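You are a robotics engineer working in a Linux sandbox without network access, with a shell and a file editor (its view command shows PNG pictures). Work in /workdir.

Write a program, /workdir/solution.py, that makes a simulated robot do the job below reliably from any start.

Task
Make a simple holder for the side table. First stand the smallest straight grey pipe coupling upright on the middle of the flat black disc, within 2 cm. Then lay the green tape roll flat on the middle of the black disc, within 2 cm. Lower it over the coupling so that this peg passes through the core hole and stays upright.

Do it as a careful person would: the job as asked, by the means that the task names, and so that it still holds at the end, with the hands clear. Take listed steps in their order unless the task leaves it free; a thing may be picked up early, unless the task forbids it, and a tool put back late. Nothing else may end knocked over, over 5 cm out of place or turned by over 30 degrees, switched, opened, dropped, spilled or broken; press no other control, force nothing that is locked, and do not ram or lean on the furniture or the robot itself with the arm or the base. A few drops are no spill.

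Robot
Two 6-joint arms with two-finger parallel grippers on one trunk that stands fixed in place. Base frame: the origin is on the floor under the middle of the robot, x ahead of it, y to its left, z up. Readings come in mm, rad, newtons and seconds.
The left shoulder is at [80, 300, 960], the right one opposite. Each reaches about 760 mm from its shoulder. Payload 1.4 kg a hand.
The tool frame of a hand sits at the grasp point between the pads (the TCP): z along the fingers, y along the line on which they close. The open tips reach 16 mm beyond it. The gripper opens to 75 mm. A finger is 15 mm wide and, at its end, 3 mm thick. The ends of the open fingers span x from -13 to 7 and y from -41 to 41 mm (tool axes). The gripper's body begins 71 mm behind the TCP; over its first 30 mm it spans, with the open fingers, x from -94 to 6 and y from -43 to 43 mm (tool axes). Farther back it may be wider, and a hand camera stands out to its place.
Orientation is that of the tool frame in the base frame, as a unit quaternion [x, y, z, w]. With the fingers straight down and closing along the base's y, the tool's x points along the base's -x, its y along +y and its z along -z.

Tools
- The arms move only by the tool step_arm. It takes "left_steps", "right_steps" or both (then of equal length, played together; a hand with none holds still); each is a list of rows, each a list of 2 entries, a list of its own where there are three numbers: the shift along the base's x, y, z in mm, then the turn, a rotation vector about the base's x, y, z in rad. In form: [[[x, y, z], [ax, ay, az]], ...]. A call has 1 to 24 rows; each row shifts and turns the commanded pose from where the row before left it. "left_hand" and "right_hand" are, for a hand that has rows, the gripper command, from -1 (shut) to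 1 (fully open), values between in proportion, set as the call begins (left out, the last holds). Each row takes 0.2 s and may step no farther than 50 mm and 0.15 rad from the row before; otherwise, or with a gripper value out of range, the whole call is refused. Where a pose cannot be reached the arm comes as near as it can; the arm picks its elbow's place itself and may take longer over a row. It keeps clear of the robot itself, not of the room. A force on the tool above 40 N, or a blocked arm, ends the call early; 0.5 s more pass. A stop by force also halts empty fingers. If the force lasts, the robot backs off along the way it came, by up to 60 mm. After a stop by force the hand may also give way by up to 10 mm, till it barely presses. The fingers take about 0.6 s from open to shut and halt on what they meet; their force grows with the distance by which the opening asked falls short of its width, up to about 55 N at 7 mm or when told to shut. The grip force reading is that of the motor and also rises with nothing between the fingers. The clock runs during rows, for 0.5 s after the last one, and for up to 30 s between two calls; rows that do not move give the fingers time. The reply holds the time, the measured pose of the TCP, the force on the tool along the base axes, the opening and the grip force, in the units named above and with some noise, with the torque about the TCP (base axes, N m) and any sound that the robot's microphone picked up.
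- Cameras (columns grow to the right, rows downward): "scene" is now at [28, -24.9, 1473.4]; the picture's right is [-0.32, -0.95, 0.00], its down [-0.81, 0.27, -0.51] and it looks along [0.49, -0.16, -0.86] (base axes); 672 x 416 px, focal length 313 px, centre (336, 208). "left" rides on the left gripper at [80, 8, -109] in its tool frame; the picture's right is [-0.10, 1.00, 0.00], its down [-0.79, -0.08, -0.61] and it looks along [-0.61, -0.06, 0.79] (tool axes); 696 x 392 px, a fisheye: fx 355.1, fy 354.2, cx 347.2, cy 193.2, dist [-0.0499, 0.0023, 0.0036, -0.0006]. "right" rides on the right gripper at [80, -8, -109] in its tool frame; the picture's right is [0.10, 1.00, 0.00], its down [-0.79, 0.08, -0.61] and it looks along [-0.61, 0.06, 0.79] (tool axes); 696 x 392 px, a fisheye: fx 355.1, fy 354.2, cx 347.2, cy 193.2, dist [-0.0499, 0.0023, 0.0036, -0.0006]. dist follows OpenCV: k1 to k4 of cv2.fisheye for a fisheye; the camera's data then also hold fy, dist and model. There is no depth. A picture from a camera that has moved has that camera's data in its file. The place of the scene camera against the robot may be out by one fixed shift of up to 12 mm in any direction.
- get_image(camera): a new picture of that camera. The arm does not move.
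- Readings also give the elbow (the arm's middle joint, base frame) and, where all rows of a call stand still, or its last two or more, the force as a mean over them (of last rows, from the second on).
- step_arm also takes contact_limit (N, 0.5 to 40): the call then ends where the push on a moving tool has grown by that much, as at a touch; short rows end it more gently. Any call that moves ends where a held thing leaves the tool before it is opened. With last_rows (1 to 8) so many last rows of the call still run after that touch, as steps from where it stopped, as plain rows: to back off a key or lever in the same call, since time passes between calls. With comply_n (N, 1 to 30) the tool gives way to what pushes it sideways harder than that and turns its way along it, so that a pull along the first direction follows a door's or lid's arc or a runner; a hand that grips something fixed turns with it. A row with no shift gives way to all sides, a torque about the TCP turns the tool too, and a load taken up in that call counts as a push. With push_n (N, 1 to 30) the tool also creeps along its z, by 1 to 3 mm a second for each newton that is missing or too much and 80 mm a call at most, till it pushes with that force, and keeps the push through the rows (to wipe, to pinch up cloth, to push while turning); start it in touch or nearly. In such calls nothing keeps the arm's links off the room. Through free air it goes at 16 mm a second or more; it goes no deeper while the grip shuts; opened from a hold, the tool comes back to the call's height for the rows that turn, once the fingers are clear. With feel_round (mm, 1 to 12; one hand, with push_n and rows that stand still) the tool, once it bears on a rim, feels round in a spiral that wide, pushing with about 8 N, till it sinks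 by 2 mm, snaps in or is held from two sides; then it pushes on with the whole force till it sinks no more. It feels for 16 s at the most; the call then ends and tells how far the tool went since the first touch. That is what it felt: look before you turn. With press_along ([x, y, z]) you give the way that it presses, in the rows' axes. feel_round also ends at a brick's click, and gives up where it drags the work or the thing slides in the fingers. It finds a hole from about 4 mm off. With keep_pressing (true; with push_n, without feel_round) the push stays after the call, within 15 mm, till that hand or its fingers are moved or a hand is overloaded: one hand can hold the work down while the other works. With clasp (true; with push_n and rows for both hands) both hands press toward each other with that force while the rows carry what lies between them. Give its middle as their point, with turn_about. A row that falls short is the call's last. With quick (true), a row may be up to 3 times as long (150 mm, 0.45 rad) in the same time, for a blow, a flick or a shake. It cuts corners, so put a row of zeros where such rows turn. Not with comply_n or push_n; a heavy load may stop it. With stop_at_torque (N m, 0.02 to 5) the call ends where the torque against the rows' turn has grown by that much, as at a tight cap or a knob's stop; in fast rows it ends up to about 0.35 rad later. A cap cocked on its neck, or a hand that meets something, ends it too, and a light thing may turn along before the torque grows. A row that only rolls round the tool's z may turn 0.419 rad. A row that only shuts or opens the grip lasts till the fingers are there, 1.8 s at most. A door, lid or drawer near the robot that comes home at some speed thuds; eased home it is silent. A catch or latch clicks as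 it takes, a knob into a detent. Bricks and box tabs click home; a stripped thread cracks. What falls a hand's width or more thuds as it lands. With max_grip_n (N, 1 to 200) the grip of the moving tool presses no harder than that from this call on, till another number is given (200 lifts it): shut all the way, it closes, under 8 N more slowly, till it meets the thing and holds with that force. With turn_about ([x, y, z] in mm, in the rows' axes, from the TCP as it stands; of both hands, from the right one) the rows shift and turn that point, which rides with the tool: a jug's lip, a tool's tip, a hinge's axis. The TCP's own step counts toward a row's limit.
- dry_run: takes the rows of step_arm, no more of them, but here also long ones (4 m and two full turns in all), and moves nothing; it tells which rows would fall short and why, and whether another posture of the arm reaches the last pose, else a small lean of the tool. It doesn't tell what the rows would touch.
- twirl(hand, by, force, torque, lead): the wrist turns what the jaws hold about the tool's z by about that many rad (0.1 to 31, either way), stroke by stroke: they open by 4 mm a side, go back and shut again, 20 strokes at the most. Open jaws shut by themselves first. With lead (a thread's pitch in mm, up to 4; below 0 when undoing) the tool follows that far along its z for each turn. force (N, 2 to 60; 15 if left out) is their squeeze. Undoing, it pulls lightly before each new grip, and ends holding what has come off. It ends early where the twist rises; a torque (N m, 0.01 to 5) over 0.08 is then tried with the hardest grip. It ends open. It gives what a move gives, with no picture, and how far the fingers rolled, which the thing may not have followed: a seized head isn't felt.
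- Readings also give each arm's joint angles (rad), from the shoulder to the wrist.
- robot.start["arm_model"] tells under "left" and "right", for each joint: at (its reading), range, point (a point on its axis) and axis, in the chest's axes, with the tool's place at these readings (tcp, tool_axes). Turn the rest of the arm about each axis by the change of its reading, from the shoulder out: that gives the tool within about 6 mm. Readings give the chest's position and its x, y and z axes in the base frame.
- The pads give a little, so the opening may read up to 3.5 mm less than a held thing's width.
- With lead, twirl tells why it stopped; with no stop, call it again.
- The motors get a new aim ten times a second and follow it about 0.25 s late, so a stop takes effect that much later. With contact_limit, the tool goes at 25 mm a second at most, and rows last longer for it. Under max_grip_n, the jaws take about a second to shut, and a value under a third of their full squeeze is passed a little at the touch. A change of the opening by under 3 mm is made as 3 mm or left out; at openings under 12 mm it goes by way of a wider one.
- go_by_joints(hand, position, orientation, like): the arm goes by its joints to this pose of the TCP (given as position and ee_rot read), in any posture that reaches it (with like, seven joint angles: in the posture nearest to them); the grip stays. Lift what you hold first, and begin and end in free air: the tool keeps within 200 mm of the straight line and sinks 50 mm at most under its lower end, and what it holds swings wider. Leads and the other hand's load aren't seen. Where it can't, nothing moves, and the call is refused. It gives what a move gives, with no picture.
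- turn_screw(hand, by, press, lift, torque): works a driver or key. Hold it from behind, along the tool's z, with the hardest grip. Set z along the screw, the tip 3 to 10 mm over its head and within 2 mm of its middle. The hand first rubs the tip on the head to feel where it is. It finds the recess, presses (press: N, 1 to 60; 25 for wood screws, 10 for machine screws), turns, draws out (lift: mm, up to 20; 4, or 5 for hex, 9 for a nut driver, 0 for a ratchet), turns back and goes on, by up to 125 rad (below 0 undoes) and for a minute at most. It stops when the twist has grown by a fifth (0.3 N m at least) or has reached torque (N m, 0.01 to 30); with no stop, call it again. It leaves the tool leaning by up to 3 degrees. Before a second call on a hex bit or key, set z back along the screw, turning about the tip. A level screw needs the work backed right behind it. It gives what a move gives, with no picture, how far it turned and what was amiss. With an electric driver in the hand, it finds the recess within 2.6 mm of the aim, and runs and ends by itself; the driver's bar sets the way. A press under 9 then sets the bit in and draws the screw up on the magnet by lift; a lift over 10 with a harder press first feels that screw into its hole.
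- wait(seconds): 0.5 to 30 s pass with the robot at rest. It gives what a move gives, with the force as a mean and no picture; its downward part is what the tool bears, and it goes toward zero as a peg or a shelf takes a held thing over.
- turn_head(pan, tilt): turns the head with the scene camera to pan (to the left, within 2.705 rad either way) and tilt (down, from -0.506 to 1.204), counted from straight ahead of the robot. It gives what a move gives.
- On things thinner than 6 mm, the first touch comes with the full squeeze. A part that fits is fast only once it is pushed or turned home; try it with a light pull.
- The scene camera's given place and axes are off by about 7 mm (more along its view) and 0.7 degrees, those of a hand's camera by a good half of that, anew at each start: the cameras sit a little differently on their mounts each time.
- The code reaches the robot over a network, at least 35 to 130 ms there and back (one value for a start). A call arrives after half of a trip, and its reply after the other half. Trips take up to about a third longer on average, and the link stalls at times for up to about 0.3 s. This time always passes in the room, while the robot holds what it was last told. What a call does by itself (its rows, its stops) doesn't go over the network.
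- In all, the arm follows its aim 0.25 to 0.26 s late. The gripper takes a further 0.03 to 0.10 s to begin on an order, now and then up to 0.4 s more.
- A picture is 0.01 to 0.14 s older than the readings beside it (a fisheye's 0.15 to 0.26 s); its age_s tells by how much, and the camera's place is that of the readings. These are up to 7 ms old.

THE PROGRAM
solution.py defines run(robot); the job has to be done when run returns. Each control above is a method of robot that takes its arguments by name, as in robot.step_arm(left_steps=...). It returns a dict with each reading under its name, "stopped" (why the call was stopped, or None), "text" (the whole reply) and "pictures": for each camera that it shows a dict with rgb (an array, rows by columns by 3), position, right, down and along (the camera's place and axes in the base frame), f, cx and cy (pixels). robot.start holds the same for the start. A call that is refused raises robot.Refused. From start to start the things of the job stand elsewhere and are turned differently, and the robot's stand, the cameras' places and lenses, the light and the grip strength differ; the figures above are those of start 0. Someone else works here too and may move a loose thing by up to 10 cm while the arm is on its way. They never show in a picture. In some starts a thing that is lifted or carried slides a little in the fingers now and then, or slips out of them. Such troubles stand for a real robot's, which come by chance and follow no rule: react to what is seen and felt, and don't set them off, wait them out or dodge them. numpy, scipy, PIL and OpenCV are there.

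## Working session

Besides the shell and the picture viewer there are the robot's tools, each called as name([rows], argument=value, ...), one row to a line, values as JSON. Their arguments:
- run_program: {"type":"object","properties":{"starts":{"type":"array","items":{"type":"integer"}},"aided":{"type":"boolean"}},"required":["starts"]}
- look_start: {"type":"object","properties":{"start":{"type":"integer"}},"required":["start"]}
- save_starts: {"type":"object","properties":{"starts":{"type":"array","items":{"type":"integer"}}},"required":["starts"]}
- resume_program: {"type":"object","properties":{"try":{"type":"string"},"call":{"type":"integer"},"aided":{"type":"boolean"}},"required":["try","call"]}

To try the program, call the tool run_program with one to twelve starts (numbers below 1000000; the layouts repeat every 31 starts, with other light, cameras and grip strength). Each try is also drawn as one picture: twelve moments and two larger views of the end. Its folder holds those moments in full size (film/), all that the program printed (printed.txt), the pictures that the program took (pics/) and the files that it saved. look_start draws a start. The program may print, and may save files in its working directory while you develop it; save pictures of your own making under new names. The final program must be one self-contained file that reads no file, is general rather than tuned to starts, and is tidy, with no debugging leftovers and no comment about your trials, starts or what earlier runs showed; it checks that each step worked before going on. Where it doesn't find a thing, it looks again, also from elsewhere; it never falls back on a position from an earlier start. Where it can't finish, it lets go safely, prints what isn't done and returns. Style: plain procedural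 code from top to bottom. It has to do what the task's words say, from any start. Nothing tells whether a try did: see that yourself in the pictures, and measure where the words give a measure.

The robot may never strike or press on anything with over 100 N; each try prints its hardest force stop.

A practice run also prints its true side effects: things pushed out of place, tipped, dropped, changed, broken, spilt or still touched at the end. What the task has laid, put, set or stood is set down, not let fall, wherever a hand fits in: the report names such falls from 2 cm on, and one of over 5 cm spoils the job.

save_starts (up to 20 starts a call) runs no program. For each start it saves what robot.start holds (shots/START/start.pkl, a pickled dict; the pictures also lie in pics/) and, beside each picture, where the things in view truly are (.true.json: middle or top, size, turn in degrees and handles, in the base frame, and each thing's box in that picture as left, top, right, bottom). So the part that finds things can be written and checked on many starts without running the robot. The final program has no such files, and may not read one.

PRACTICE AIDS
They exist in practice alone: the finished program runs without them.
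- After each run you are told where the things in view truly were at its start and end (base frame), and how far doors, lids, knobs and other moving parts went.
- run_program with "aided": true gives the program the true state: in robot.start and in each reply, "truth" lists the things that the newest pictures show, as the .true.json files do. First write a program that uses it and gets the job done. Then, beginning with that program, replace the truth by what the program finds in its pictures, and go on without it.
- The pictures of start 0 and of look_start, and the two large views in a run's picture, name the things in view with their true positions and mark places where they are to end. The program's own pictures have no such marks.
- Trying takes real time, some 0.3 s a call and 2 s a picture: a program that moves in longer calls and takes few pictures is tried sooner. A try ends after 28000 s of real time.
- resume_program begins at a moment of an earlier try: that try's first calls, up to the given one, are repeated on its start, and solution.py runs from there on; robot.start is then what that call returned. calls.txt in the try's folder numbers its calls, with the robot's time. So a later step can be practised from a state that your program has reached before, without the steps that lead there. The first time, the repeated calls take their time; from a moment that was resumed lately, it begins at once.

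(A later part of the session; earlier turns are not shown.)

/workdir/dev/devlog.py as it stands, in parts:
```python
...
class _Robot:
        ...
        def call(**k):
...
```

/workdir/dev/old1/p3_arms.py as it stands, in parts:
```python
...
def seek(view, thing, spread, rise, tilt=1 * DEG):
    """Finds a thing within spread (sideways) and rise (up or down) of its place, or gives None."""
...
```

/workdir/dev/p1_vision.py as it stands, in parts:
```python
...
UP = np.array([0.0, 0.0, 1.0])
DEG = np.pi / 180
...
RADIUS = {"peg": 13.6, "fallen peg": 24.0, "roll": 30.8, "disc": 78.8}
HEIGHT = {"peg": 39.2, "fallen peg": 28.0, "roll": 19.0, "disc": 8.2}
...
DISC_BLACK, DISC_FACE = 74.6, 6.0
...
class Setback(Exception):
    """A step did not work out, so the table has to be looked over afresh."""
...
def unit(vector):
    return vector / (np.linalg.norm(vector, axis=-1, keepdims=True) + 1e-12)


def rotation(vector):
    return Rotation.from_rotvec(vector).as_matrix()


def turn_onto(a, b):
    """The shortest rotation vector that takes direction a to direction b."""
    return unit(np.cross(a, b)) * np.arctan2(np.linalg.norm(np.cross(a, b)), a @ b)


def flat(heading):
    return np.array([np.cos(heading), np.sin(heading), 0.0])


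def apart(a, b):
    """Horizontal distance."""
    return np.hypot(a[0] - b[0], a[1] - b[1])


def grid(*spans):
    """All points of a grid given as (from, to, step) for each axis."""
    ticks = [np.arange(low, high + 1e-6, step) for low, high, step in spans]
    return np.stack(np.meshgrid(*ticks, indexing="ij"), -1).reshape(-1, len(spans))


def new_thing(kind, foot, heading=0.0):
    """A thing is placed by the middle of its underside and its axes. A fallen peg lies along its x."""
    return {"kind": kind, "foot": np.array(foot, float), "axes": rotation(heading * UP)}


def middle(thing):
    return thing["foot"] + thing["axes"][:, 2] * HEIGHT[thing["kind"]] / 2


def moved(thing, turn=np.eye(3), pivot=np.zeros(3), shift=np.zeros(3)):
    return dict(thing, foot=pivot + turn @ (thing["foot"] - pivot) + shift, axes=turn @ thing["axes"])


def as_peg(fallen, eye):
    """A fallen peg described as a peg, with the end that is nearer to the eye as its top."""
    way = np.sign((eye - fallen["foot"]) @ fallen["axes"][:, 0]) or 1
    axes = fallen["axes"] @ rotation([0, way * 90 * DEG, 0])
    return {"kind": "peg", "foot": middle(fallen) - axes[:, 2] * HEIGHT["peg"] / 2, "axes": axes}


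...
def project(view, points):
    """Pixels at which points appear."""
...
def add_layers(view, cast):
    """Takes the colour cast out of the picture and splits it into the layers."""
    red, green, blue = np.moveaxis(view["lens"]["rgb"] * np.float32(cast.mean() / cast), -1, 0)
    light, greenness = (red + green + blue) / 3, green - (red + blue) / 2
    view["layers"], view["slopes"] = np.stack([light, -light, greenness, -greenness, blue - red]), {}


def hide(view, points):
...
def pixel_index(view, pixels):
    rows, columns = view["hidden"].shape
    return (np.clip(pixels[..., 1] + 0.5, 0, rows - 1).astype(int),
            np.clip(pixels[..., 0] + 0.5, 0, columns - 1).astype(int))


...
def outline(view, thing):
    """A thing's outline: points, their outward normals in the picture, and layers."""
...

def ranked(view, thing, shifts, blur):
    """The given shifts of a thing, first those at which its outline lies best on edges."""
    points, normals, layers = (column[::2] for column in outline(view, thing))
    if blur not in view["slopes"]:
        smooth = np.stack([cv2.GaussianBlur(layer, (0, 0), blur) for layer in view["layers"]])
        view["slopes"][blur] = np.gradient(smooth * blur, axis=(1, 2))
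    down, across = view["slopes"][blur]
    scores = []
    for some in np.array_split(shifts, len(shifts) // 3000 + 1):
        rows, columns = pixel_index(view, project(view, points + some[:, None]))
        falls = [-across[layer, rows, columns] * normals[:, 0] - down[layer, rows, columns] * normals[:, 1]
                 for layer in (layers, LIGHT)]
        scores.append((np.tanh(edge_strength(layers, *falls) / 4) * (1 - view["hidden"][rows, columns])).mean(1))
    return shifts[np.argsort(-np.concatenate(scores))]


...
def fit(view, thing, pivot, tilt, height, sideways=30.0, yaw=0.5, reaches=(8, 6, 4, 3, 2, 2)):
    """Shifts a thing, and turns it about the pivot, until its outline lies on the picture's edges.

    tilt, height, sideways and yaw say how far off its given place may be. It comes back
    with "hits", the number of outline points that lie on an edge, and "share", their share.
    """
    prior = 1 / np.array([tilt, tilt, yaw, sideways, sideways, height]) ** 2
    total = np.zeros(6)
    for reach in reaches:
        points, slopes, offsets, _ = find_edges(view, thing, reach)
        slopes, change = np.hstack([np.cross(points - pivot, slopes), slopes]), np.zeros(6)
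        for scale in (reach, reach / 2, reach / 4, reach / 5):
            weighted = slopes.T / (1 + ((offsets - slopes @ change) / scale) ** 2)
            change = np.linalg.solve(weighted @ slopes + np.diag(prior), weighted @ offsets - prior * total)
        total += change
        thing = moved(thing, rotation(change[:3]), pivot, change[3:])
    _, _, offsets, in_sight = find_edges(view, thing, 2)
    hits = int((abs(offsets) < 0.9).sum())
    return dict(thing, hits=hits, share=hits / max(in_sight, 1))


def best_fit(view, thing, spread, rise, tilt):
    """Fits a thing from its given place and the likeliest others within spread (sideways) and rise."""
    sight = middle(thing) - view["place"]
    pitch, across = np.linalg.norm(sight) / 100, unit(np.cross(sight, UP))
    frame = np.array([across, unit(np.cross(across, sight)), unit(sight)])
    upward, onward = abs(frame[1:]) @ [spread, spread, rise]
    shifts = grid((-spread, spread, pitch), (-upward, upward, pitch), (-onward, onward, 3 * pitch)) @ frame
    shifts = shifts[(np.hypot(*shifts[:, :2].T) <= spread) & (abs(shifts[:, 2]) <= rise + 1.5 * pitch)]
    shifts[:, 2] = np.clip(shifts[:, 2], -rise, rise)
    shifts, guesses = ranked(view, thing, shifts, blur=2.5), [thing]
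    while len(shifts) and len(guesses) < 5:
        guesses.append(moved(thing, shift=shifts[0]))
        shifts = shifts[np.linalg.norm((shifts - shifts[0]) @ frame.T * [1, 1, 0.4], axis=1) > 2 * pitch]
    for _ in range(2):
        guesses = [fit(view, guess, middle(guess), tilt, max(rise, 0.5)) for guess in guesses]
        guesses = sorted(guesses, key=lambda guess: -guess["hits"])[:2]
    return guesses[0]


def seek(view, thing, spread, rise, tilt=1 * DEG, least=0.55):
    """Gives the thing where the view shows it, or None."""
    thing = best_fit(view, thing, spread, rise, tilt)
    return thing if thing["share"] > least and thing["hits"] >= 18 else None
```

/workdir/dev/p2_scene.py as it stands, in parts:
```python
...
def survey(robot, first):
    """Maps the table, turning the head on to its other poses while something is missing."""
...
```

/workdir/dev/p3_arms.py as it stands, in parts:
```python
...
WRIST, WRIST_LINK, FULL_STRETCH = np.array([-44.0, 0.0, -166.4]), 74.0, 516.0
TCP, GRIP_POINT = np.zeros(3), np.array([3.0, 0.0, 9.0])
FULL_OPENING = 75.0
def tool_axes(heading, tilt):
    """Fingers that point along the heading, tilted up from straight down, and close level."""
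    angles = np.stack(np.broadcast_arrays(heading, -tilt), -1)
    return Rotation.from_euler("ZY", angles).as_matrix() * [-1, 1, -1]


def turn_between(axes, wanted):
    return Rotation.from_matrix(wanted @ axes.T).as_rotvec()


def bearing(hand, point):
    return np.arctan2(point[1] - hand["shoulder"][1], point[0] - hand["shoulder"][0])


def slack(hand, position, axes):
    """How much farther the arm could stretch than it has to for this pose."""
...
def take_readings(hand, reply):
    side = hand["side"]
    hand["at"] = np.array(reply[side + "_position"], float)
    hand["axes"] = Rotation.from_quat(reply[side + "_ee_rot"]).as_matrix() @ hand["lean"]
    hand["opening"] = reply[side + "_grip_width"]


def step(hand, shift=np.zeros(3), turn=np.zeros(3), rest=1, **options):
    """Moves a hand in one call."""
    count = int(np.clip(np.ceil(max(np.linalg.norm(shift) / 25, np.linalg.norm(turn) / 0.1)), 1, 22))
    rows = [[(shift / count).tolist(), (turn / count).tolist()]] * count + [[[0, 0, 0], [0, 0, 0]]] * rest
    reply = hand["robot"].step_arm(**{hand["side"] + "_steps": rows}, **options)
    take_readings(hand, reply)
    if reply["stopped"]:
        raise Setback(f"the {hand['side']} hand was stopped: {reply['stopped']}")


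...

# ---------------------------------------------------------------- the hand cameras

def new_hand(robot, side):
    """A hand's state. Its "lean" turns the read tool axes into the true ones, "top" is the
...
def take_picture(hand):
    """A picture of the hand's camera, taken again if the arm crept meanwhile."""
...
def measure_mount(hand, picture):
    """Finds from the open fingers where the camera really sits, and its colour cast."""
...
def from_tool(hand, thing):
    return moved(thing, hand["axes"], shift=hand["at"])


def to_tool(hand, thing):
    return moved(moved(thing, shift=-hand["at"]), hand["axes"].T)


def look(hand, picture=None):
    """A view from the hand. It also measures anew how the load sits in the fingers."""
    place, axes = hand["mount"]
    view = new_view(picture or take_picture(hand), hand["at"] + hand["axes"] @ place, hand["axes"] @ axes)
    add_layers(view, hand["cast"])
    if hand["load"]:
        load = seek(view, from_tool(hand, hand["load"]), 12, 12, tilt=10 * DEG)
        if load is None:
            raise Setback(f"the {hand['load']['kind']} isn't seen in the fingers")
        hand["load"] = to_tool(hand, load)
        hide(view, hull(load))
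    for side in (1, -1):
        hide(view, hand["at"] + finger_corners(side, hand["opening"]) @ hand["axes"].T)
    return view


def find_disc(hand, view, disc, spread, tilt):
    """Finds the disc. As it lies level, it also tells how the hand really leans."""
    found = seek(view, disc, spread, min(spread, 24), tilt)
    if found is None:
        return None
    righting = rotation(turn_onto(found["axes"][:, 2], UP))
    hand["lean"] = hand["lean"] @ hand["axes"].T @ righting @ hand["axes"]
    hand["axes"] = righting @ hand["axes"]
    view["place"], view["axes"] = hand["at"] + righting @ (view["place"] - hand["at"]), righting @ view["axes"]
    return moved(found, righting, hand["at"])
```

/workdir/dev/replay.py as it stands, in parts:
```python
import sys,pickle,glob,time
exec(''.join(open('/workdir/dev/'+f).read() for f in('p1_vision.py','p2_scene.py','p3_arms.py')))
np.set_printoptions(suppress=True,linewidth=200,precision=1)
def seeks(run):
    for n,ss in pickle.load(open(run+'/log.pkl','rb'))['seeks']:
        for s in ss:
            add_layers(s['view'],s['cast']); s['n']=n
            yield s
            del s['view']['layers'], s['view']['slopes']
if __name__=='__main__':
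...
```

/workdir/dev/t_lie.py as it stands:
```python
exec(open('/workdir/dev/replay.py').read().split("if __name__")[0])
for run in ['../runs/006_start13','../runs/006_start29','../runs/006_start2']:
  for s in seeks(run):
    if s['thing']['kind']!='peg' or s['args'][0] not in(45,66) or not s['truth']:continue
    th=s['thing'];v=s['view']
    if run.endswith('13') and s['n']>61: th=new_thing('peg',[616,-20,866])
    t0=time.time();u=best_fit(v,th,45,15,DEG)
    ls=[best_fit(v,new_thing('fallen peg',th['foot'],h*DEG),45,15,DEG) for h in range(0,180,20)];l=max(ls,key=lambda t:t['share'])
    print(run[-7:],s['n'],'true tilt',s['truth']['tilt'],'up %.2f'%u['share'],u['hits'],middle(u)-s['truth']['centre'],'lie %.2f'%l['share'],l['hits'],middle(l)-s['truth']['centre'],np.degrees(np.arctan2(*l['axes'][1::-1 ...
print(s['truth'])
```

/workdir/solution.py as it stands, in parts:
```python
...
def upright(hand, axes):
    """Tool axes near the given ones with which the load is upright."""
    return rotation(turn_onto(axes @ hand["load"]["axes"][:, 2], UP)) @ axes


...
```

```bash
cd /workdir/dev; python3 - <<'E'
s=open('p1_vision.py').read()
s=s.replace('''    view["layers"], view["slopes"] = np.stack([light, -light, greenness, -greenness, blue - red]), {}
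''','''    view["layers"], view["slopes"] = np.stack([light, -light, greenness, -greenness, blue - red]), {}
    view["blueness"] = cv2.GaussianBlur(blue - red, (0, 0), 1.5) / cv2.GaussianBlur(light + 4, (0, 0), 1.5)
''')
s=s.replace('''def ranked(''','''def blue_share(view, thing):
    """How much of a peg's picture is bluish, and bluer than what is around it."""
    if "peg" not in thing["kind"] or "sunk" in thing:
        return 1.0
    spokes = outline(view, thing)[0] - middle(thing)
    inside, around = (view["blueness"][pixel_index(view, project(view, middle(thing) + scale * spokes))]
                      for scale in (0.7, 1.4))
    return (inside > max(np.median(around), 0) + 0.02).mean()


def ranked(''')
s=s.replace('''    hits = int((abs(offsets) < 0.9).sum())
''','''    hits = (abs(offsets) < 0.9).sum() * blue_share(view, thing)
''')
a=s.index('    for _ in range(2):\n        guesses');b=s.index('def seek')
s=s[:a]+'''    for _ in range(2):
        guesses = [fit(view, guess, middle(guess), tilt, max(rise, 0.5)) for guess in guesses]
        for guess in guesses:
            if apart(guess["foot"], thing["foot"]) > spread + 15 or abs((guess["foot"] - thing["foot"])[2]) > rise + 8:
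                guess.update(hits=0, share=0)
        guesses = sorted(guesses, key=lambda guess: -guess["hits"])[:2]
    return guesses[0]


'''+s[b:]
open('p1_vision.py','w').write(s)
E
sed -i "s/del s\['view'\]\['layers'\], s\['view'\]\['slopes'\]/del s['view']['layers'], s['view']['slopes'], s['view']['blueness']/" replay.py
python3 t_lie.py | cut -c1-130 | head -40 &
python3 replay.py ../runs/005* ../runs/006* | awk '/^(disc|peg|roll)/ || !/disc/' | cut -c1-140 | tail -32 > /tmp/o2; wait; cat /tmp/o2
```

```text
start13 2 true tilt 0 up 0.02 1.9204545454545456 [216.8 -71.2 -12.2] lie 0.40 35.0 [ 181.8 -120.1   15. ] 89.0 2.2
start13 3 true tilt 0 up 0.16 14.318181818181818 [205.6 -85.   -7. ] lie 0.51 37.0 [206.3 -75.1   4.9] 57.0 1.8
start13 4 true tilt 0 up 0.82 59.0 [-2.  -0.7  9.2] lie 0.48 42.0 [-11.7   3.    8.1] 155.0 2.1
start13 10 true tilt 0 up 0.00 0 [236.2 -93.  -19.4] lie 0.48 34.5 [211.4 -82.    2.6] 56.0 1.9
start13 11 true tilt 0 up 0.82 59.0 [-1.4 -0.2 10.2] lie 0.42 37.0 [ 2.2 -1.1  4.5] -16.0 2.5
start13 20 true tilt 1 up 0.73 64.0 [-6.2  1.1  8.8] lie 0.55 48.0 [-17.5   4.4  14.5] -17.0 2.2
start13 29 true tilt 1 up 0.67 59.0 [ 3.5 -2.5  2.2] lie 0.58 51.0 [ 4.6 -3.5  3.7] 167.0 2.1
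start13 32 true tilt 1 up 0.76 67.0 [-5.   0.5  7.6] lie 0.60 53.0 [-19.5   4.8  15.6] -18.0 2.0
start13 36 true tilt 1 up 0.78 69.0 [ 0.7 -1.1  4.3] lie 0.50 44.0 [-17.9   4.5  14.8] -18.0 2.0
start13 39 true tilt 1 up 0.74 65.0 [ 1.4 -1.   3.4] lie 0.47 41.0 [-17.1   4.   13.5] -16.0 2.0
start13 47 true tilt 1 up 0.72 63.0 [ 1.5 -1.8  3.4] lie 0.55 48.0 [-13.7   3.1  11.7] 162.0 2.9
start13 50 true tilt 1 up 0.64 56.0 [ 0.1 -0.8  4.3] lie 0.45 40.0 [-20.5   4.   16. ] 167.0 2.2
start13 62 true tilt 92 up 0.31 26.363636363636363 [-5.9 10.9 18.9] lie 0.51 45.27272727272727 [ 8.8 -9.7 -2. ] 120.0 2.2
start13 63 true tilt 92 up 0.35 25.5 [ 44.8 -35.9  -0.6] lie 0.75 66.0 [-3.6 -7.8  9.4] 42.0 2.2
start13 65 true tilt 92 up 0.21 18.31818181818182 [-31.5  34.7  22.8] lie 0.93 67.0 [ 1.3 -4.5  2.6] 43.0 2.0
start13 66 true tilt 92 up 0.35 25.40277777777778 [30.7 -5.7  3.3] lie 0.81 71.0 [-3.9 -7.7  9.1] 42.0 2.2
start13 68 true tilt 92 up 0.36 29.795454545454543 [-4.7 10.6 18.6] lie 0.88 63.0 [ 3.2 -5.5  2.6] 44.0 2.2
start13 69 true tilt 92 up 0.39 27.75 [ 39.5 -33.8   0.4] lie 0.82 72.0 [-4.1 -8.3  9.4] 43.0 2.1
start13 71 true tilt 92 up 0.28 24.22727272727273 [-29.6  32.2  21.5] lie 0.86 60.0 [ 5.4 -9.5  0.6] 37.0 2.1
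start13 72 true tilt 92 up 0.33 24.111111111111114 [ 35.7 -12.2   4.2] lie 0.93 67.0 [-7.2 -5.1 12.3] 49.0 3.4
start13 74 true tilt 92 up 0.26 17.818181818181817 [-13.5  17.8  25.9] lie 0.75 54.0 [ 5.1 -9.3  0.3] 37.0 3.0
start13 75 true tilt 92 up 0.49 35.333333333333336 [ 33.9 -31.8   4.4] lie 0.74 65.0 [-6.6 -7.1 10.9] 42.0 2.1
start29 2 true tilt 0 up 0.00 0 [  54.4 -221.8    5.7] lie 0.40 28.583333333333336 [ 136.4 -256.5  -15.9] -129.0 2.0
start29 3 true tilt 0 up 0.00 0 [  71.8 -279.3    9.5] lie 0.46 33.25 [  87.3 -222.3   10.4] -56.0 2.8
start29 4 true tilt 0 up 0.89 78.0 [ 2.7 -1.2 -4.7] lie 0.49 43.0 [-16.3   7.1   5.1] 156.0 3.4
start29 11 true tilt 0 up 0.04 3.75 [226.2 -57.7  -7.1] lie 0.47 33.54166666666667 [202.6 -44.4   9.3] 119.0 2.4
start29 12 true tilt 0 up 0.89 64.0 [ 3.5  0.3 -3.1] lie 0.41 36.0 [ 26.   10.6 -16.2] 24.0 2.2
start29 18 true tilt 0 up 0.00 0 [326.5 -23.8 -52.5] lie 0.33 23.555555555555557 [211.3 -67.1   8.5] 94.0 2.0
start29 19 true tilt 0 up 0.90 65.0 [ 4.2 -0.2 -3.3] lie 0.42 36.57954545454545 [-3.7 -4.9 -4.2] 34.0 2.3
start29 25 true tilt 0 up 0.00 0 [147.2 -99.1  28.8] lie 0.50 35.97222222222222 [200.5 -46.4  11.4] -61.0 1.9
start29 26 true tilt 0 up 0.86 62.0 [ 4.1 -1.4 -3.1] lie 0.45 40.0 [-19.5 -12.3   2.5] 25.0 2.4
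start29 36 true tilt 2 up 0.72 63.0 [-1.9 -0.5 -0.5] lie 0.51 45.0 [19.5  7.6 -8.4] 21.0 2.8
start29 37 true tilt 2 up 0.89 64.0 [ 4.2 -2.5 -1.9] lie 0.48 42.0 [ 45.6   6.9 -19.1] 13.0 3.2
start29 42 true tilt 2 up 0.65 57.0 [-5.4 -3.   2.4] lie 0.61 44.0 [ 83.9  22.4 -28.6] 109.0 1.8
start29 43 true tilt 2 up 0.94 68.0 [ 3.3  0.2 -1. ] lie 0.48 42.0 [-11.7  -5.6   7.7] 21.0 2.2
start29 53 true tilt 1 up 0.65 57.0 [ 6.8  0.6 -5.3] lie 0.59 52.0 [-29.7 -12.1  13.9] 18.0 1.9
_start2 2 true tilt 0 up 0.14 12.727272727272727 [  30.3 -176.1  -11.4] lie 0.43 31.0 [  -7.9 -184.7   17.3] 104.0 2.3
_start2 3 true tilt 0 up 0.17 15.272727272727273 [ -14.4 -168.7   12.9] lie 0.35 25.0 [ -18.1 -160.3   28.3] 42.0 2.0
_start2 4 true tilt 0 up 0.86 76.0 [-0.8 -3.8 14.1] lie 0.44 39.0 [-7.1 -2.3 13.6] -15.0 2.2
_start2 16 true tilt 1 up 0.76 67.0 [-7.3 -7.9 13.8] lie 0.15 13.511363636363635 [18.  18.3  9.3] 104.0 2.1
006_start13 33 roll (45, 20) old True [  7.1 -24.3   7.9] 0.57 new [-4.3 -7.7 14.1] 0.97 66.0 [-1.3  0.2]
006_start13 34 roll (15, 8) old False [ -3.5 -15.1  11.4] 0.53 new [-7.  -8.9 15. ] 0.97 66.0 [-1.   0.6]
006_start13 37 roll (45, 20) old False [ 10.8 -29.1   5.9] 0.41 new [-4.  -7.5 14.1] 1.00 68.0 [-1.4  0.3]
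006_start13 48 roll (45, 20) old False [ 21.1 -18.7   5.3] 0.54 new [-4.  -7.5 12.9] 0.93 63.0 [-2.   0.5]
006_start13 75 peg (45, 20) old False [ 64.2 -10.1  -5.9] 0.46 new [ 33.9 -31.8   4.4] 0.49 35.333333333333336 [ 1.7 -0.4]
/006_start2 6 peg (8, 5) old True [ 2.3 -8.2 11.6] 0.57 new [ 2.6 -8.2 11.5] 0.61 44.0 [1.5 2.3]
/006_start2 18 roll (15, 8) old True [ -6.7 -15.7  17. ] 1.00 new [ -6.7 -15.6  17. ] 1.00 84.0 [-0.4  0. ]
/006_start2 19 roll (8, 5) old True [ -6.8 -16.   17.3] 1.00 new [ -6.9 -15.9  17.3] 1.00 68.0 [-0.4 -0.1]
/006_start2 20 roll (8, 4) old True [ -6.5 -16.3  17.2] 0.99 new [ -6.8 -15.9  17.3] 0.93 63.0 [-0.6 -0.2]
/006_start2 21 roll (12, 12) old True [ -6.6 -15.5  17.3] 0.94 new [ -6.6 -15.5  17.3] 0.85 58.0 [-0.3  0. ]
006_start29 16 peg (12, 12) old False [30.1 22.  -2.3] 0.50 new [ 2.4  0.7 -0.3] 0.78 56.0 [ 0.  -0.7]
006_start29 23 peg (12, 12) old False [29.6 21.4 -3.5] 0.50 new [ 2.1  0.3 -0.9] 0.73 52.708333333333336 [ 0.1 -0.2]
006_start29 32 peg (12, 12) old False [30.9  9.  -4.3] 0.54 new [ 2.9 -2.6 -0.9] 0.86 62.0 [ 0.8 -0.6]
006_start29 34 peg (12, 12) old False [29.9 10.6 -2.2] 0.49 new [ 2.6 -1.5  0.4] 0.85 61.0 [ 0.2 -0.5]
006_start29 40 peg (8, 4) old False [-1.3 -3.9 -2.2] 0.44 new [-0.9 -3.8 -2.2] 0.51 37.0 [0.1 0.2]
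006_start29 42 peg (66, 0) old True [ 2.2 -0.4 -1.8] 0.60 new [ 2.  -0.5 -1.7] 0.59 52.0 [-0.   0.1]
006_start29 46 peg (8, 4) old True [-1.8 -2.8 -2.1] 0.60 new [-1.8 -2.8 -2.1] 0.60 43.0 [-0.3  1. ]
006_start29 50 peg (12, 12) old False [ 2.7 -0.6 -6. ] 0.50 new [ 2.9 -0.5  0.3] 0.83 60.0 [ 0.7 -1.1]
006_start29 51 peg (12, 12) old False [-3.1 -4.  -9.6] 0.50 new [ 2.5 -1.8  0.4] 0.82 59.16666666666667 [ 0.7 -0.9]
/006_start4 21 roll (8, 5) old True [ 6.7  5.  -3.6] 0.85 new [ 5.4  6.9 -3. ] 0.79 54.0 [ 0.8 -1.2]
/006_start4 22 roll (8, 4) old True [ 9.3  0.7 -6.6] 0.66 new [ 5.3  6.6 -3.5] 0.87 59.0 [ 0.3 -1.5]
/006_start4 24 roll (8, 4) old False [ 6.8  0.4 -6.6] 0.47 new [ 3.6  4.9 -2.8] 0.74 50.0 [ 0.6 -1.3]
/006_start4 29 roll (8, 5) old True [ 6.3  5.  -3.5] 0.87 new [ 4.8  7.1 -3. ] 0.84 57.0 [ 0.7 -0.4]
/006_start4 30 roll (8, 4) old True [ 7.5  3.7 -5.7] 0.66 new [ 5.4  6.7 -3.6] 0.88 60.0 [ 0.3 -1.1]
/006_start4 31 roll (12, 12) old True [ 7.2  5.5 -3.5] 0.90 new [ 5.8  7.3 -2.5] 0.78 53.0 [-2.9 -3.2]
disc True 116 [ 52.9  58.1  91.3 100.  100. ] t 0.3375255301080901 2.3541817665100098
disc False 1 [100. 100. 100. 100. 100.] t 0.2433004379272461 0.2433004379272461
peg True 158 [ 27.9  59.1  84.7  97.4 100. ] t 0.21185077293009696 0.3901522159576416
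peg False 33 [ 0.  10.3 20.4 37.5 49.1] t 0.24366135308236786 0.3226613998413086
pegS True 5 [62.5 65.  75.  80.6 81.2] t 0.06160645484924317 0.06746721267700195
roll True 119 [ 73.5  79.4  92.5 100.  100. ] t 0.18009170764634588 0.29332399368286133
roll False 60 [  0.    1.2   7.1  85.7 100. ] t 0.2028011441230774 0.3390047550201416
```

```bash
cd /workdir/dev; python3 - <<'E'
s=open('p3_arms.py').read()
a=s.index('def step(');b=s.index('# ---------------------------------------------------------------- the hand cameras')
s=s[:a]+'''def place_of(hand, spot):
    """Where a spot, given in the tool frame, now is."""
    return hand["at"] + hand["axes"] @ spot


def backward(axes):
    return -unit(axes[:, 2] * [1, 1, 0])


def step(hand, shift=np.zeros(3), turn=np.zeros(3), rest=1, **options):
    """Moves a hand in one call."""
    count = int(np.clip(np.ceil(max(np.linalg.norm(shift) / 25, np.linalg.norm(turn) / 0.1)), 1, 22))
    rows = [[(shift / count).tolist(), (turn / count).tolist()]] * count + [[[0, 0, 0], [0, 0, 0]]] * rest
    try:
        reply = hand["robot"].step_arm(**{hand["side"] + "_steps": rows}, **options)
    except hand["robot"].Refused as refusal:
        raise Setback(f"a move of the {hand['side']} hand was refused: {refusal}")
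    take_readings(hand, reply)
    if reply["stopped"]:
        raise Setback(f"the {hand['side']} hand was stopped: {reply['stopped']}")


def set_opening(hand, opening, **options):
    step(hand, rest=5, **{hand["side"] + "_hand": 2 * opening / FULL_OPENING - 1}, **options)


def way_to(hand, spot, target, axes):
    """The shift and turn that take a spot of the hand to the target.

    Where the arm is too short for that, the fingers are raised toward the level.
    """
    across = unit(np.cross(axes[:, 2], UP))
    for extra in np.arange(0, 12.1, 0.5):
        raised = rotation(extra * DEG * across) @ axes
        if slack(hand, target - raised @ spot, raised) > max(14 - 3 * extra, 5):
            break
    else:
        raise Setback(f"the {hand['side']} hand can't reach far enough")
    turn = turn_between(hand["axes"], raised)
    if np.linalg.norm(turn) < 1.5 * DEG and slack(hand, target - hand["axes"] @ spot, hand["axes"]) > 4:
        return target - place_of(hand, spot), np.zeros(3)
    return target - raised @ spot - hand["at"], turn


def move_to(hand, spot, target, axes, near=5.0):
    """The soft joints stop short, so the move is repeated until the readings agree."""
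    for attempt in range(5):
        shift, turn = way_to(hand, spot, target, axes)
        if np.linalg.norm(shift) < near and np.linalg.norm(turn) < 2.5 * DEG:
            return
        if attempt >= 3 and np.linalg.norm(shift) > 25:
            raise Setback(f"the {hand['side']} hand doesn't get to its place")
        step(hand, shift if attempt < 2 else 0.7 * shift, turn)


def line_up(hand, spot, target):
    """Brings a spot of the hand straight over the target, and up to it if it has sunk below."""
    for _ in range(6):
        miss = target - place_of(hand, spot)
        if apart(miss, TCP) < 1:
            return
        step(hand, 0.7 * np.array([*miss[:2], max(miss[2], 0)]))


def lower(hand, spot, target):
    """Lowers a spot of the hand to just over the target in small steps, or until the hand is borne.

    push is how far the command has run ahead of the hand; the joints' friction takes up some of it.
    """
    push, miss = 0.0, target - place_of(hand, spot)
    while miss[2] < -2.5 and push < (18 if miss[2] < -6 else 8):
        steer = 0.6 if push < 7 and miss[2] < -5 else 0
        step(hand, np.array([*np.clip(steer * miss[:2], -2, 2), -3]), rest=0)
        before, miss = miss, target - place_of(hand, spot)
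        push = max(0.8 * push + 3 - (miss[2] - before[2]), 0) if miss[2] - before[2] > 1.5 else push + 3 - (miss[2] - before[2])
    if push > 8:
        step(hand, (push - 8) * UP)


'''+s[b:]
s=s.replace('''        load = seek(view, from_tool(hand, hand["load"]), 12, 12, tilt=10 * DEG)''','''        load = seek(view, from_tool(hand, hand["load"]), 14, 14, tilt=6 * DEG, least=0.45)''')
s=s.replace('''    found = seek(view, disc, spread, min(spread, 24), tilt)
''','''    found = seek(view, disc, spread, min(spread, 30), tilt, least=0.4)
''')
s=s.replace('''        push = max(0.8 * push + 3 - (miss[2] - before[2]), 0) if miss[2] - before[2] > 1.5 else push + 3 - (miss[2] - before[2])
''','''        sunk = miss[2] - before[2]
        push = max(push + 3 - sunk - 0.5 * max(sunk, 0), 0)
''')
open('p3_arms.py','w').write(s)
E
cat > p4_plan.py <<'E'
# ---------------------------------------------------------------- planning

TILTS, SWINGS = np.arange(26, 63, 2) * DEG, np.arange(-40, 41, 10) * DEG
RIGHTING_TILT, RIGHTING_SWINGS = 54 * DEG, np.array([-108, 108]) * DEG
OPEN_FOR = {"peg": 52.0, "fallen peg": 62.0, "roll": FULL_OPENING}
CAMERA_BALL = [80.0, 0.0, -111.0, 14.0]
WAY_ROUND = 5.0
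NO_PLAN = {"cost": np.inf}


def grip_height(kind, tilt):
    """A hand held nearly level grips higher up, to keep its camera off the table."""
    return np.interp(tilt, [48 * DEG, 56 * DEG], {"peg": [25, 27], "fallen peg": [15, 16], "roll": [12, 15.5]}[kind])


def hand_balls(opening):
    """Balls in the tool frame (x, y, z, radius) that cover a hand."""
    half = opening / 2
    finger = [[0, half + 1, 10, 7], [-6, half + 4, -12, 12], [-8, half + 12, -50, 14],
              [-25, 30, -90, 32], [-75, 25, -90, 26]]
    return np.vstack([finger, np.array(finger) * [1, -1, 1, 1], [[*WRIST, 40]], [CAMERA_BALL]])


def is_on_disc(table, thing):
    return thing is not table["disc"] and apart(thing["foot"], table["disc"]["foot"]) < DISC_BLACK


def foot_for(hand, table, thing):
    """Where a thing's foot is by this hand's readings."""
    return np.array([*thing["foot"][:2], hand["top"] + DISC_FACE * is_on_disc(table, thing)])


def obstacles(table, but):
    """All but the named things, as upright cylinders in rows of x, y, radius and height."""
    things = [table[name] for name in ("disc", "peg", "roll") if name in table and name not in but]
    known = [[*thing["foot"][:2], RADIUS[thing["kind"]], HEIGHT[thing["kind"]] + DISC_FACE * is_on_disc(table, thing)]
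             for thing in things]
    return np.vstack([table["clutter"], *known, [0, 0, 0, 0]])


def room(hand, things, at, axes, balls):
    """For each pose of the hand, the least gap between its balls and the obstacles."""
    centres = at[:, None] + np.einsum("nij,bj->nbi", axes, balls[:, :3])
    things = things[np.argsort(np.hypot(*(things[:, :2] - at.mean(0)[:2]).T) - things[:, 2])[:150]]
    beside = np.linalg.norm(centres[:, :, None, :2] - things[:, :2], axis=-1) - things[:, 2]
    above = centres[:, :, None, 2] - hand["top"] - things[:, 3]
    return (np.maximum(beside, 1.5 * above - 0.5 * balls[:, 3:]) - balls[:, 3:]).min((1, 2))


def stances(hand, table, kind, foot, lift, tilts=TILTS, swings=SWINGS):
    """For each tilt, the cost of the best way to hold a thing at foot, and the tool axes for it.

    A swing is a heading counted from the bearing. The hand has to reach lift higher as well.
    """
    all_tilts, all_swings = (values.ravel() for values in np.meshgrid(tilts, swings, indexing="ij"))
    axes = tool_axes(bearing(hand, foot) + all_swings, all_tilts)
    at = foot + np.outer(grip_height(kind, all_tilts), UP) - axes @ GRIP_POINT
    spare = slack(hand, at + lift * UP, axes)
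    but = [kind.split()[-1]]
    but += ["disc"] * int(apart(foot, table["disc"]["foot"]) < RADIUS["disc"]) + ["peg"] * int(lift > HEIGHT["peg"])
    gap = room(hand, obstacles(table, but), at, axes, hand_balls(OPEN_FOR[kind]))
    camera = at + axes @ CAMERA_BALL[:3]
    camera_gap = np.maximum(camera[:, 2] - hand["top"], (table["edge"] - camera[:, 0]) / 2) - CAMERA_BALL[3]
    costs = (np.minimum(all_swings / (20 * DEG), 2.5).clip(-2.5) ** 2 + (np.maximum(35 - spare, 0) / 14) ** 2
             + (np.maximum(25 - gap, 0) / 8) ** 2 + (np.maximum(8 - camera_gap, 0) / 4) ** 2)
    costs[(spare < (7 if lift < HEIGHT["peg"] else -12)) | (np.cos(all_swings) < -0.35)] = np.inf
    best = costs.reshape(len(tilts), -1).argmin(1) + len(swings) * np.arange(len(tilts))
    return costs[best], axes[best]


def cheapest(plans):
    return min(plans, key=lambda plan: plan["cost"], default=NO_PLAN)


def join(hand, job, tilts, pick, place, goal, extra=0.0):
    """The cheapest plan from the stances for picking a thing and for placing it at the goal."""
    costs = pick[0] + place[0] + ((tilts - 38 * DEG) / (15 * DEG)) ** 2 + extra
    i = costs.argmin()
    return {"hand": hand, "job": job, "cost": costs[i], "tilt": tilts[i], "goal": goal,
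            "pick_axes": pick[1][i], "place_axes": place[1][i]}


def plan_to_disc(hands, table, thing):
    """The best plan for taking the peg or the roll to its place on the disc.

    The hand keeps its tilt all the way, so that the thing stays upright. On a far disc the peg
    is stood a little short of the middle, toward the hand that will bring the roll.
    """
    kind, plans = thing["kind"], []
    for hand in hands:
        if kind == "roll":
            job, goal, lift = "thread", foot_for(hand, table, table["peg"]), HEIGHT["peg"] + 12
        else:
            centre = foot_for(hand, table, table["disc"]) + DISC_FACE * UP
            shoulder = min((other["shoulder"] for other in hands), key=lambda point: apart(point, centre))
            short = np.interp(apart(shoulder, centre), [665, 712], [0, 12])
            job, goal, lift = "stand", centre + short * unit((shoulder - centre) * [1, 1, 0]), 12
        pick = stances(hand, table, kind, foot_for(hand, table, thing), 0)
        plans.append(join(hand, job, TILTS, pick, stances(hand, table, kind, goal, lift), goal))
    return cheapest(plans)


def free_spots(table, name, depths):
    """Places at the given depths from the table's front edge that have room all round."""
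    things = obstacles(table, [name])
    spots = grid(depths, (-350, 350, 50), (0, 0, 1)) + [table["edge"], 0, 0]
    gaps = (np.linalg.norm(spots[:, None, :2] - things[:, :2], axis=-1) - things[:, 2]).min(1)
    return spots[gaps > RADIUS[name] + 30]


def plan_to_table(hands, table, kind, onward):
    """The best plan for moving a thing to a free spot; with onward, to one that suits the way on."""
    picks = [stances(hand, table, kind, foot_for(hand, table, table[kind]), 0) for hand in hands]
    plans = []
    for spot in free_spots(table, kind, (55, 135, 40)):
        extra = plan_to_disc(hands, table, new_thing(kind, spot))["cost"] if onward else 0
        for hand, pick in zip(hands, picks):
            goal = spot + hand["top"] * UP
            plans.append(join(hand, "shift", TILTS, pick, stances(hand, table, kind, goal, 12), goal, extra))
    return cheapest(plans)


def plan_righting(hands, table):
    """The best plan for a fallen peg.

    Gripped across from one end, it comes upright when the hand tilts back by a quarter turn,
    which the arm can do only sideways and close by. Otherwise it is first laid to suit that grip.
    """
    peg, kind, plans = table["peg"], "fallen peg", []
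    along = np.arctan2(peg["axes"][1, 0], peg["axes"][0, 0])
    for hand in hands:
        foot = foot_for(hand, table, peg)
        for quarter in range(4):
            swing = (along + quarter * 90 * DEG - bearing(hand, foot) + np.pi) % (2 * np.pi) - np.pi
            pick = stances(hand, table, kind, foot, 0, swings=[swing])
            if np.isfinite(pick[0].min()):
                for goal in free_spots(table, "peg", (75, 115, 40)) + hand["top"] * UP:
                    place = stances(hand, table, kind, goal, 12, swings=np.array([-65, 65] if quarter % 2 else [0]) * DEG)
                    plans.append(join(hand, "shift", TILTS, pick, place, goal, 4 * WAY_ROUND))
            if quarter % 2 == 0:
                tilts = np.array([RIGHTING_TILT])
                pick = stances(hand, table, kind, foot, 0, tilts, [swing])
                for goal in free_spots(table, "peg", (35, 75, 20)) + hand["top"] * UP:
                    place = stances(hand, table, "peg", goal, 20, tilts - 90 * DEG, RIGHTING_SWINGS)
                    plans.append(join(hand, "right", tilts, pick, place, goal, (table["edge"] + 75 - goal[0]) / 20))
    return cheapest(plans)


def choose_plan(hands, table, name, aside):
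    """Takes a thing aside or to the disc; to the disc by way of a free spot where that is much easier."""
    if table[name]["kind"] == "fallen peg":
        plan = plan_righting(hands, table)
    elif aside:
        plan = plan_to_table(hands, table, name, onward=False)
    else:
        plan = plan_to_disc(hands, table, table[name])
        if plan["cost"] > 2 * WAY_ROUND:
            other = plan_to_table(hands, table, name, onward=True)
            plan = other if other["cost"] + WAY_ROUND < plan["cost"] else plan
    if not np.isfinite(plan["cost"]):
        raise Setback(f"no hand can move the {name} as needed")
    return plan


E
cat > p5_task.py <<'E'
# ---------------------------------------------------------------- looking around

CRUISE_HEIGHT = 135.0
PARK = np.array([260.0, 400.0, 990.0])
SEARCH_PLACES = [np.array([x, y, 0.0]) for y in (90, -90, 270, -270) for x in (590, 720)]


def within_reach(hand, position, axes):
    """The position, drawn back toward the shoulder until the arm reaches it with ease."""
    back = -10 * flat(bearing(hand, position))
    while slack(hand, position, axes) < 30 and apart(position, hand["shoulder"]) > 200:
        position = position + back
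    return position


def travel(hand, position, axes):
    """Goes up and over everything to above a position, or as near as the hand reaches with ease."""
    height = hand["top"] + CRUISE_HEIGHT
    if hand["at"][2] < height - 25:
        move_to(hand, TCP, within_reach(hand, np.array([*hand["at"][:2], height]), hand["axes"]), hand["axes"], near=15)
    move_to(hand, TCP, within_reach(hand, np.array([*position[:2], height]), axes), axes, near=15)


def park(hands, but=None):
    """Takes the hands out of the head camera's view and out of each other's way."""
    for hand in hands:
        position = PARK * [1, np.sign(hand["shoulder"][1]), 1]
        if hand is not but and apart(hand["at"], position) > 40:
            travel(hand, position, tool_axes(bearing(hand, position), 10 * DEG))


def nearest_hand(hands, point):
    return min(hands, key=lambda hand: apart(hand["shoulder"], point))


def look_at(hands, hand, point):
    """Goes to where the hand's camera looks down on a point of the table, and gives that view."""
    park(hands, but=hand)
    heading = bearing(hand, point)
    travel(hand, point - 120 * flat(heading), tool_axes(heading, 25 * DEG))
    set_opening(hand, FULL_OPENING)
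    picture = take_picture(hand)
    measure_mount(hand, picture)
    return look(hand, picture)


def seek_loose(view, name, foot, spread, rise):
    """Finds the roll or the peg, which may be standing or fallen."""
    found = [seek(view, new_thing(name, foot), spread, rise, least=0.5)]
    if name == "peg" and not (found[0] and found[0]["share"] > 0.8):
        found += [seek(view, new_thing("fallen peg", foot, heading), spread, rise, least=0.62)
                  for heading in np.arange(0, 180, 20) * DEG]
    return max(filter(None, found), key=lambda thing: thing["share"], default=None)


def inspect_disc(hands, hand, table):
    """Looks closely at the disc and at what is on it, and corrects the map."""
    view = look_at(hands, hand, table["disc"]["foot"])
    disc = find_disc(hand, view, new_thing("disc", foot_for(hand, table, table["disc"])), 70, 5 * DEG)
    if disc is None or disc["share"] < 0.6:
        raise Setback(f"the {hand['side']} camera doesn't show the disc")
    shift = (disc["foot"] - table["disc"]["foot"]) * [1, 1, 0]
    hand["top"], table["disc"] = disc["foot"][2], disc
    table["clutter"][:, :2] += shift[:2]
    table["edge"] += shift[0]
    for name in table.keys() & {"roll", "peg"}:
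        table[name] = new_thing(name, table[name]["foot"] + shift)

    face = disc["foot"] + DISC_FACE * UP
    roll = seek(view, new_thing("roll", face), 50, 0, tilt=0.3 * DEG)
    if roll:
        table["roll"] = dict(roll, placed=True)
        peg = seek(view, dict(new_thing("peg", roll["foot"]), sunk=HEIGHT["roll"]), 4, 0, tilt=0.3 * DEG)
        if peg and apart(peg["foot"], roll["foot"]) < 6:
            table["peg"] = dict(new_thing("peg", peg["foot"]), placed=True, threaded=True)
            return
    if seek(view, new_thing("peg", face), 25, 0, tilt=0.3 * DEG, least=0.5):
        peg = seek_loose(view, "peg", face, 25, 0)
        if peg:
            table["peg"] = dict(peg, placed=peg["kind"] == "peg")


def inspect_thing(hands, table, name):
    """Looks closely at the peg or the roll. If it isn't where the map has it, the table is searched."""
    for place in [table[name]["foot"]] * (name in table) if name in table else SEARCH_PLACES:
        hand = nearest_hand(hands, place)
        view, foot = look_at(hands, hand, place), np.array([*place[:2], hand["top"]])
        found = seek_loose(view, name, foot, 40, 15) if name in table else None
        if found is None:
            found = seek_loose(view, name, foot, 130, 15)
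            found = found if found and found["share"] > 0.7 else None
        if found:
            table[name] = found
            return
    raise Setback(f"the {name} isn't found")


# ---------------------------------------------------------------- picking and placing

def find_again(hand, thing, spread, rise):
    thing = seek(look(hand), thing, spread, rise, least=0.5)
    if thing is None:
        raise Setback("the thing to be gripped isn't where it was")
    return thing


def check_grip(hand):
    kind = hand["load"]["kind"]
    widths = {"peg": [28], "fallen peg": [28, 38.5], "roll": [60.5]}[kind]
    if min(abs(hand["opening"] - width) for width in widths) > 3.5:
        raise Setback(f"the {kind} isn't in the fingers")


def pick_up(plan, table, thing):
    """Closes in on the thing, looking again at each stage, and grips it."""
    hand, kind, axes = plan["hand"], thing["kind"], plan["pick_axes"]
    back, height = backward(axes), grip_height(kind, plan["tilt"])
    thing = dict(thing, foot=foot_for(hand, table, thing))
    travel(hand, thing["foot"] + 80 * back, axes)
    set_opening(hand, OPEN_FOR[kind])
    for behind, above, near, spread, rise in ((80, 50, 10, 45, 25), (25, 28, 5, 20, 10), (0, 12, 3, 10, 6)):
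        move_to(hand, GRIP_POINT, thing["foot"] + behind * back + (height + above) * UP, axes, near)
        thing = find_again(hand, thing, spread, rise)
    for _ in range(4):
        move_to(hand, GRIP_POINT, thing["foot"] + height * UP, axes, near=2)
        thing = find_again(hand, thing, 8, 5)
        if (abs(thing["foot"] + height * UP - place_of(hand, GRIP_POINT)) < 3).all():
            break
    set_opening(hand, 0, max_grip_n=40)
    hand["load"], hand["source"] = to_tool(hand, thing), (thing["foot"], axes)
    hand["load"] = moved(hand["load"], shift=-middle(hand["load"]) * [0, 1, 0])
    check_grip(hand)


def load_foot(hand):
    return place_of(hand, hand["load"]["foot"])


def move_load(hand, foot, axes, near=5.0):
    """Moves the load's foot to a place, with tool axes near the given ones that hold it upright."""
    axes = rotation(turn_onto(axes @ hand["load"]["axes"][:, 2], UP)) @ axes
    move_to(hand, hand["load"]["foot"], foot, axes, near)
    check_grip(hand)


def lower_load(hand, foot):
    lower(hand, hand["load"]["foot"], foot)
    check_grip(hand)


def carry(hand, table, foot, axes):
    """Carries the load until it is over foot, no higher than what lies on the way calls for."""
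    load, start, start_axes = hand["load"], load_foot(hand), hand["axes"]
    shares = np.linspace(0, 1, 12)[:, None]
    way_axes = rotation(shares * turn_between(start_axes, axes)) @ start_axes
    way = (start + shares * (foot - start)) * [1, 1, 0] - way_axes @ load["foot"]
    radius = RADIUS[load["kind"]]
    balls = np.vstack([hand_balls(hand["opening"]), [*load["foot"] + radius * load["axes"][:, 2], radius]])
    for height in np.maximum(hand["top"] + np.array([32, 45, 60, 80, 110, 150]), start[2]):
        gaps = room(hand, obstacles(table, [load["kind"].split()[-1]]), way + height * UP, way_axes, balls)
        if gaps.min() > np.clip(gaps[0] - 1, 3, 12):
            break
    back = -flat(bearing(hand, start)) * 0.7 * max(0, 30 + 0.5 * (height - start[2]) - slack(hand, hand["at"], start_axes))
    move_load(hand, np.array([*start[:2], height]) + back, start_axes, near=8)
    look(hand)
    start = load_foot(hand)
    legs = int(apart(start, foot) // 110 + 1)
    for share in np.arange(1, legs + 1) / legs:
        point = start + share * (foot - start)
        move_load(hand, np.array([*point[:2], height]), rotation(share * turn_between(start_axes, axes)) @ start_axes, near=10)


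def let_go(hand):
    """Opens the fingers and draws them up and back from the thing."""
    set_opening(hand, OPEN_FOR[hand["load"]["kind"]])
    hand["load"], back = None, backward(hand["axes"])
    step(hand, 12 * UP + (4 * back if slack(hand, hand["at"], hand["axes"]) < 20 else 0))
    step(hand, 40 * UP + 35 * back)


def set_on_table(hand, foot):
    """Lowers the load until the table bears it, and lets go."""
    look(hand)
    lower_load(hand, foot - 25 * UP)
    if load_foot(hand)[2] > foot[2] + 20:
        raise Setback(f"the {hand['load']['kind']} doesn't come down on the table")
    let_go(hand)


def shift_thing(plan, table):
    carry(plan["hand"], table, plan["goal"], plan["place_axes"])
    set_on_table(plan["hand"], plan["goal"])


def right_peg(plan, table):
    hand, foot, axes = plan["hand"], plan["goal"], plan["place_axes"]
    carry(hand, table, foot, tool_axes(bearing(hand, foot), RIGHTING_TILT))
    travel(hand, foot, axes)
    hand["load"], hand["source"] = as_peg(hand["load"], np.array(CAMERA_BALL[:3])), (foot, axes)
    look(hand)
    move_load(hand, foot + 28 * UP, axes)
    set_on_table(hand, foot)


# ---------------------------------------------------------------- the two steps of the job

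NEAR_MIDDLE, LIMIT = 16.0, 19.0


def follow_disc(hand, table, view):
    """Finds the disc again from a hand that is on its way to it, also if it has been moved."""
    disc = find_disc(hand, view, table["disc"], 25, 0.7 * DEG) or find_disc(hand, view, table["disc"], 130, 0.7 * DEG)
    if disc is None:
        raise Setback("the disc isn't where it was")
    table["disc"], hand["top"] = disc, disc["foot"][2]
    return disc["foot"]


def stand_peg(plan, table):
    hand, axes = plan["hand"], plan["place_axes"]
    table["disc"] = new_thing("disc", foot_for(hand, table, table["disc"]))
    aim = plan["goal"] - table["disc"]["foot"]
    carry(hand, table, plan["goal"] + 70 * backward(axes), axes)
    goal = follow_disc(hand, table, look(hand)) + aim
    for _ in range(4):
        move_load(hand, goal + 22 * UP + 4 * backward(axes), axes)
        before, goal = goal, follow_disc(hand, table, look(hand)) + aim
        if apart(before, goal) > 10:
            continue
        line_up(hand, hand["load"]["foot"], goal + 12 * UP)
        for _ in range(2):
            lower_load(hand, goal)
            goal = follow_disc(hand, table, look(hand)) + aim
            if load_foot(hand)[2] < goal[2] + 4:
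                break
        if load_foot(hand)[2] < goal[2] + 8 and apart(load_foot(hand), goal - aim) < min(apart(aim, TCP) + 5, NEAR_MIDDLE - 1):
            let_go(hand)
            return
    raise Setback("the peg doesn't come down on the middle of the disc")


def follow_peg(hand, table):
    """Measures where the peg stands, in the same picture that shows how the roll is held."""
    view, offset = look(hand), table["peg"]["foot"] - table["disc"]["foot"]
    centre = follow_disc(hand, table, view)
    table["peg"] = new_thing("peg", centre + offset)
    if load_foot(hand)[2] < centre[2] + DISC_FACE + HEIGHT["peg"] - 4:
        return table["peg"]["foot"]
    peg = seek(view, table["peg"], 8, 0, tilt=0.3 * DEG, least=0.45)
    if peg is None or apart(peg["foot"], centre) > LIMIT:
        raise Setback("the peg isn't standing on the middle of the disc")
    table["peg"] = new_thing("peg", [*peg["foot"][:2], centre[2] + DISC_FACE])
    return table["peg"]["foot"]


def thread_roll(plan, table):
    hand, axes, tall = plan["hand"], plan["place_axes"], HEIGHT["peg"]
    table["disc"] = new_thing("disc", foot_for(hand, table, table["disc"]))
    table["peg"], offset = new_thing("peg", plan["goal"]), plan["goal"] - table["disc"]["foot"]
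    carry(hand, table, plan["goal"] + 90 * backward(axes), axes)
    foot = follow_disc(hand, table, look(hand)) + offset
    move_load(hand, foot + 65 * backward(axes) + (tall + 22) * UP, axes)
    foot = follow_disc(hand, table, look(hand)) + offset
    table["peg"] = new_thing("peg", foot)
    for _ in range(4):
        move_load(hand, foot + (tall + 22) * UP, axes)
        for gap in (17, 6):
            lower_load(hand, foot + (tall + gap) * UP)
            for _ in range(3):
                foot = follow_peg(hand, table)
                miss = apart(load_foot(hand), foot)
                if load_foot(hand)[2] > foot[2] + tall + 1:
                    line_up(hand, hand["load"]["foot"], foot + (tall + gap - 2) * UP)
                if miss < 2.5:
                    break
        for _ in range(2):
            lower_load(hand, foot)
            if load_foot(hand)[2] > foot[2] + 15:
                break
            look(hand)
            if load_foot(hand)[2] < foot[2] + 5:
                break
        if load_foot(hand)[2] < foot[2] + 15:
            let_go(hand)
            return
    raise Setback("the roll doesn't go over the peg")


# ---------------------------------------------------------------- the whole job

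JOBS = {"stand": stand_peg, "thread": thread_roll, "shift": shift_thing, "right": right_peg}
ROUNDS = 16


def put_back(hand, table):
    """Takes the load up, clear of the peg if that is near, and back to where it came from."""
    foot, axes = hand["source"]
    if apart(load_foot(hand), foot) > 15:
        height = load_foot(hand)[2] + 10
        if hand["load"]["kind"] == "roll" and apart(load_foot(hand), table["disc"]["foot"]) < 110:
            height = max(height, hand["top"] + DISC_FACE + HEIGHT["peg"] + 30)
        move_load(hand, np.array([*load_foot(hand)[:2], height]), hand["axes"], near=8)
        load, hand["load"] = hand["load"], None
        travel(hand, foot, axes)
        hand["load"] = load
        move_load(hand, foot + 25 * UP, axes)


def recover(hand, table):
    """After a setback: sets down what the hand still holds, if it can where it was, and lets go."""
    for action in (lambda: put_back(hand, table), lambda: lower_load(hand, load_foot(hand) - 200 * UP), lambda: let_go(hand)):
        try:
            if hand["load"]:
                action()
        except Setback as trouble:
            print(f"While letting go: {trouble}.")


def next_thing(table):
    """Which thing to move next and whether it only has to go aside; None once the holder is finished."""
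    peg, roll, centre = table.get("peg", {}), table.get("roll"), table["disc"]["foot"]
    if peg.get("threaded"):
        return None if max(apart(peg["foot"], centre), apart(roll["foot"], centre)) < LIMIT else ("roll", True)
    if peg.get("placed") and apart(peg["foot"], centre) < NEAR_MIDDLE:
        return "roll", False
    if roll and apart(roll["foot"], centre) < 70:
        return "roll", True
    return "peg", False


def run(robot):
    hands = [new_hand(robot, side) for side in ("left", "right")]
    table, setbacks, undone = None, 0, "peg"
    for _ in range(ROUNDS):
        try:
            park(hands)
            table = survey(robot, setbacks)
            near = nearest_hand(hands, table["disc"]["foot"])
            for hand in [other for other in hands if other is not near and other["mount"] is None] + [near]:
                inspect_disc(hands, hand, table)
            if next_thing(table) is None:
                park(hands)
                print("Done: the coupling stands on the middle of the disc, with the roll around it.")
                return
            name, aside = next_thing(table)
            undone = "peg" if aside else name
            if not table.get(name, {}).get("placed"):
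                inspect_thing(hands, table, name)
            plan = choose_plan(hands, table, name, aside)
            park(hands, but=plan["hand"])
            pick_up(plan, table, table[name])
            JOBS[plan["job"]](plan, table)
        except Setback as trouble:
            print(f"Setback: {trouble}.")
            setbacks += 1
            for hand in hands:
                recover(hand, table)
    try:
        park(hands)
    except Setback as trouble:
        print(f"While drawing back: {trouble}.")
    print("Not done: " + ("the coupling doesn't stand on the middle of the disc, and " if undone == "peg" else "")
          + "the roll doesn't lie around the coupling.")
E
```

```text
(no output)
```

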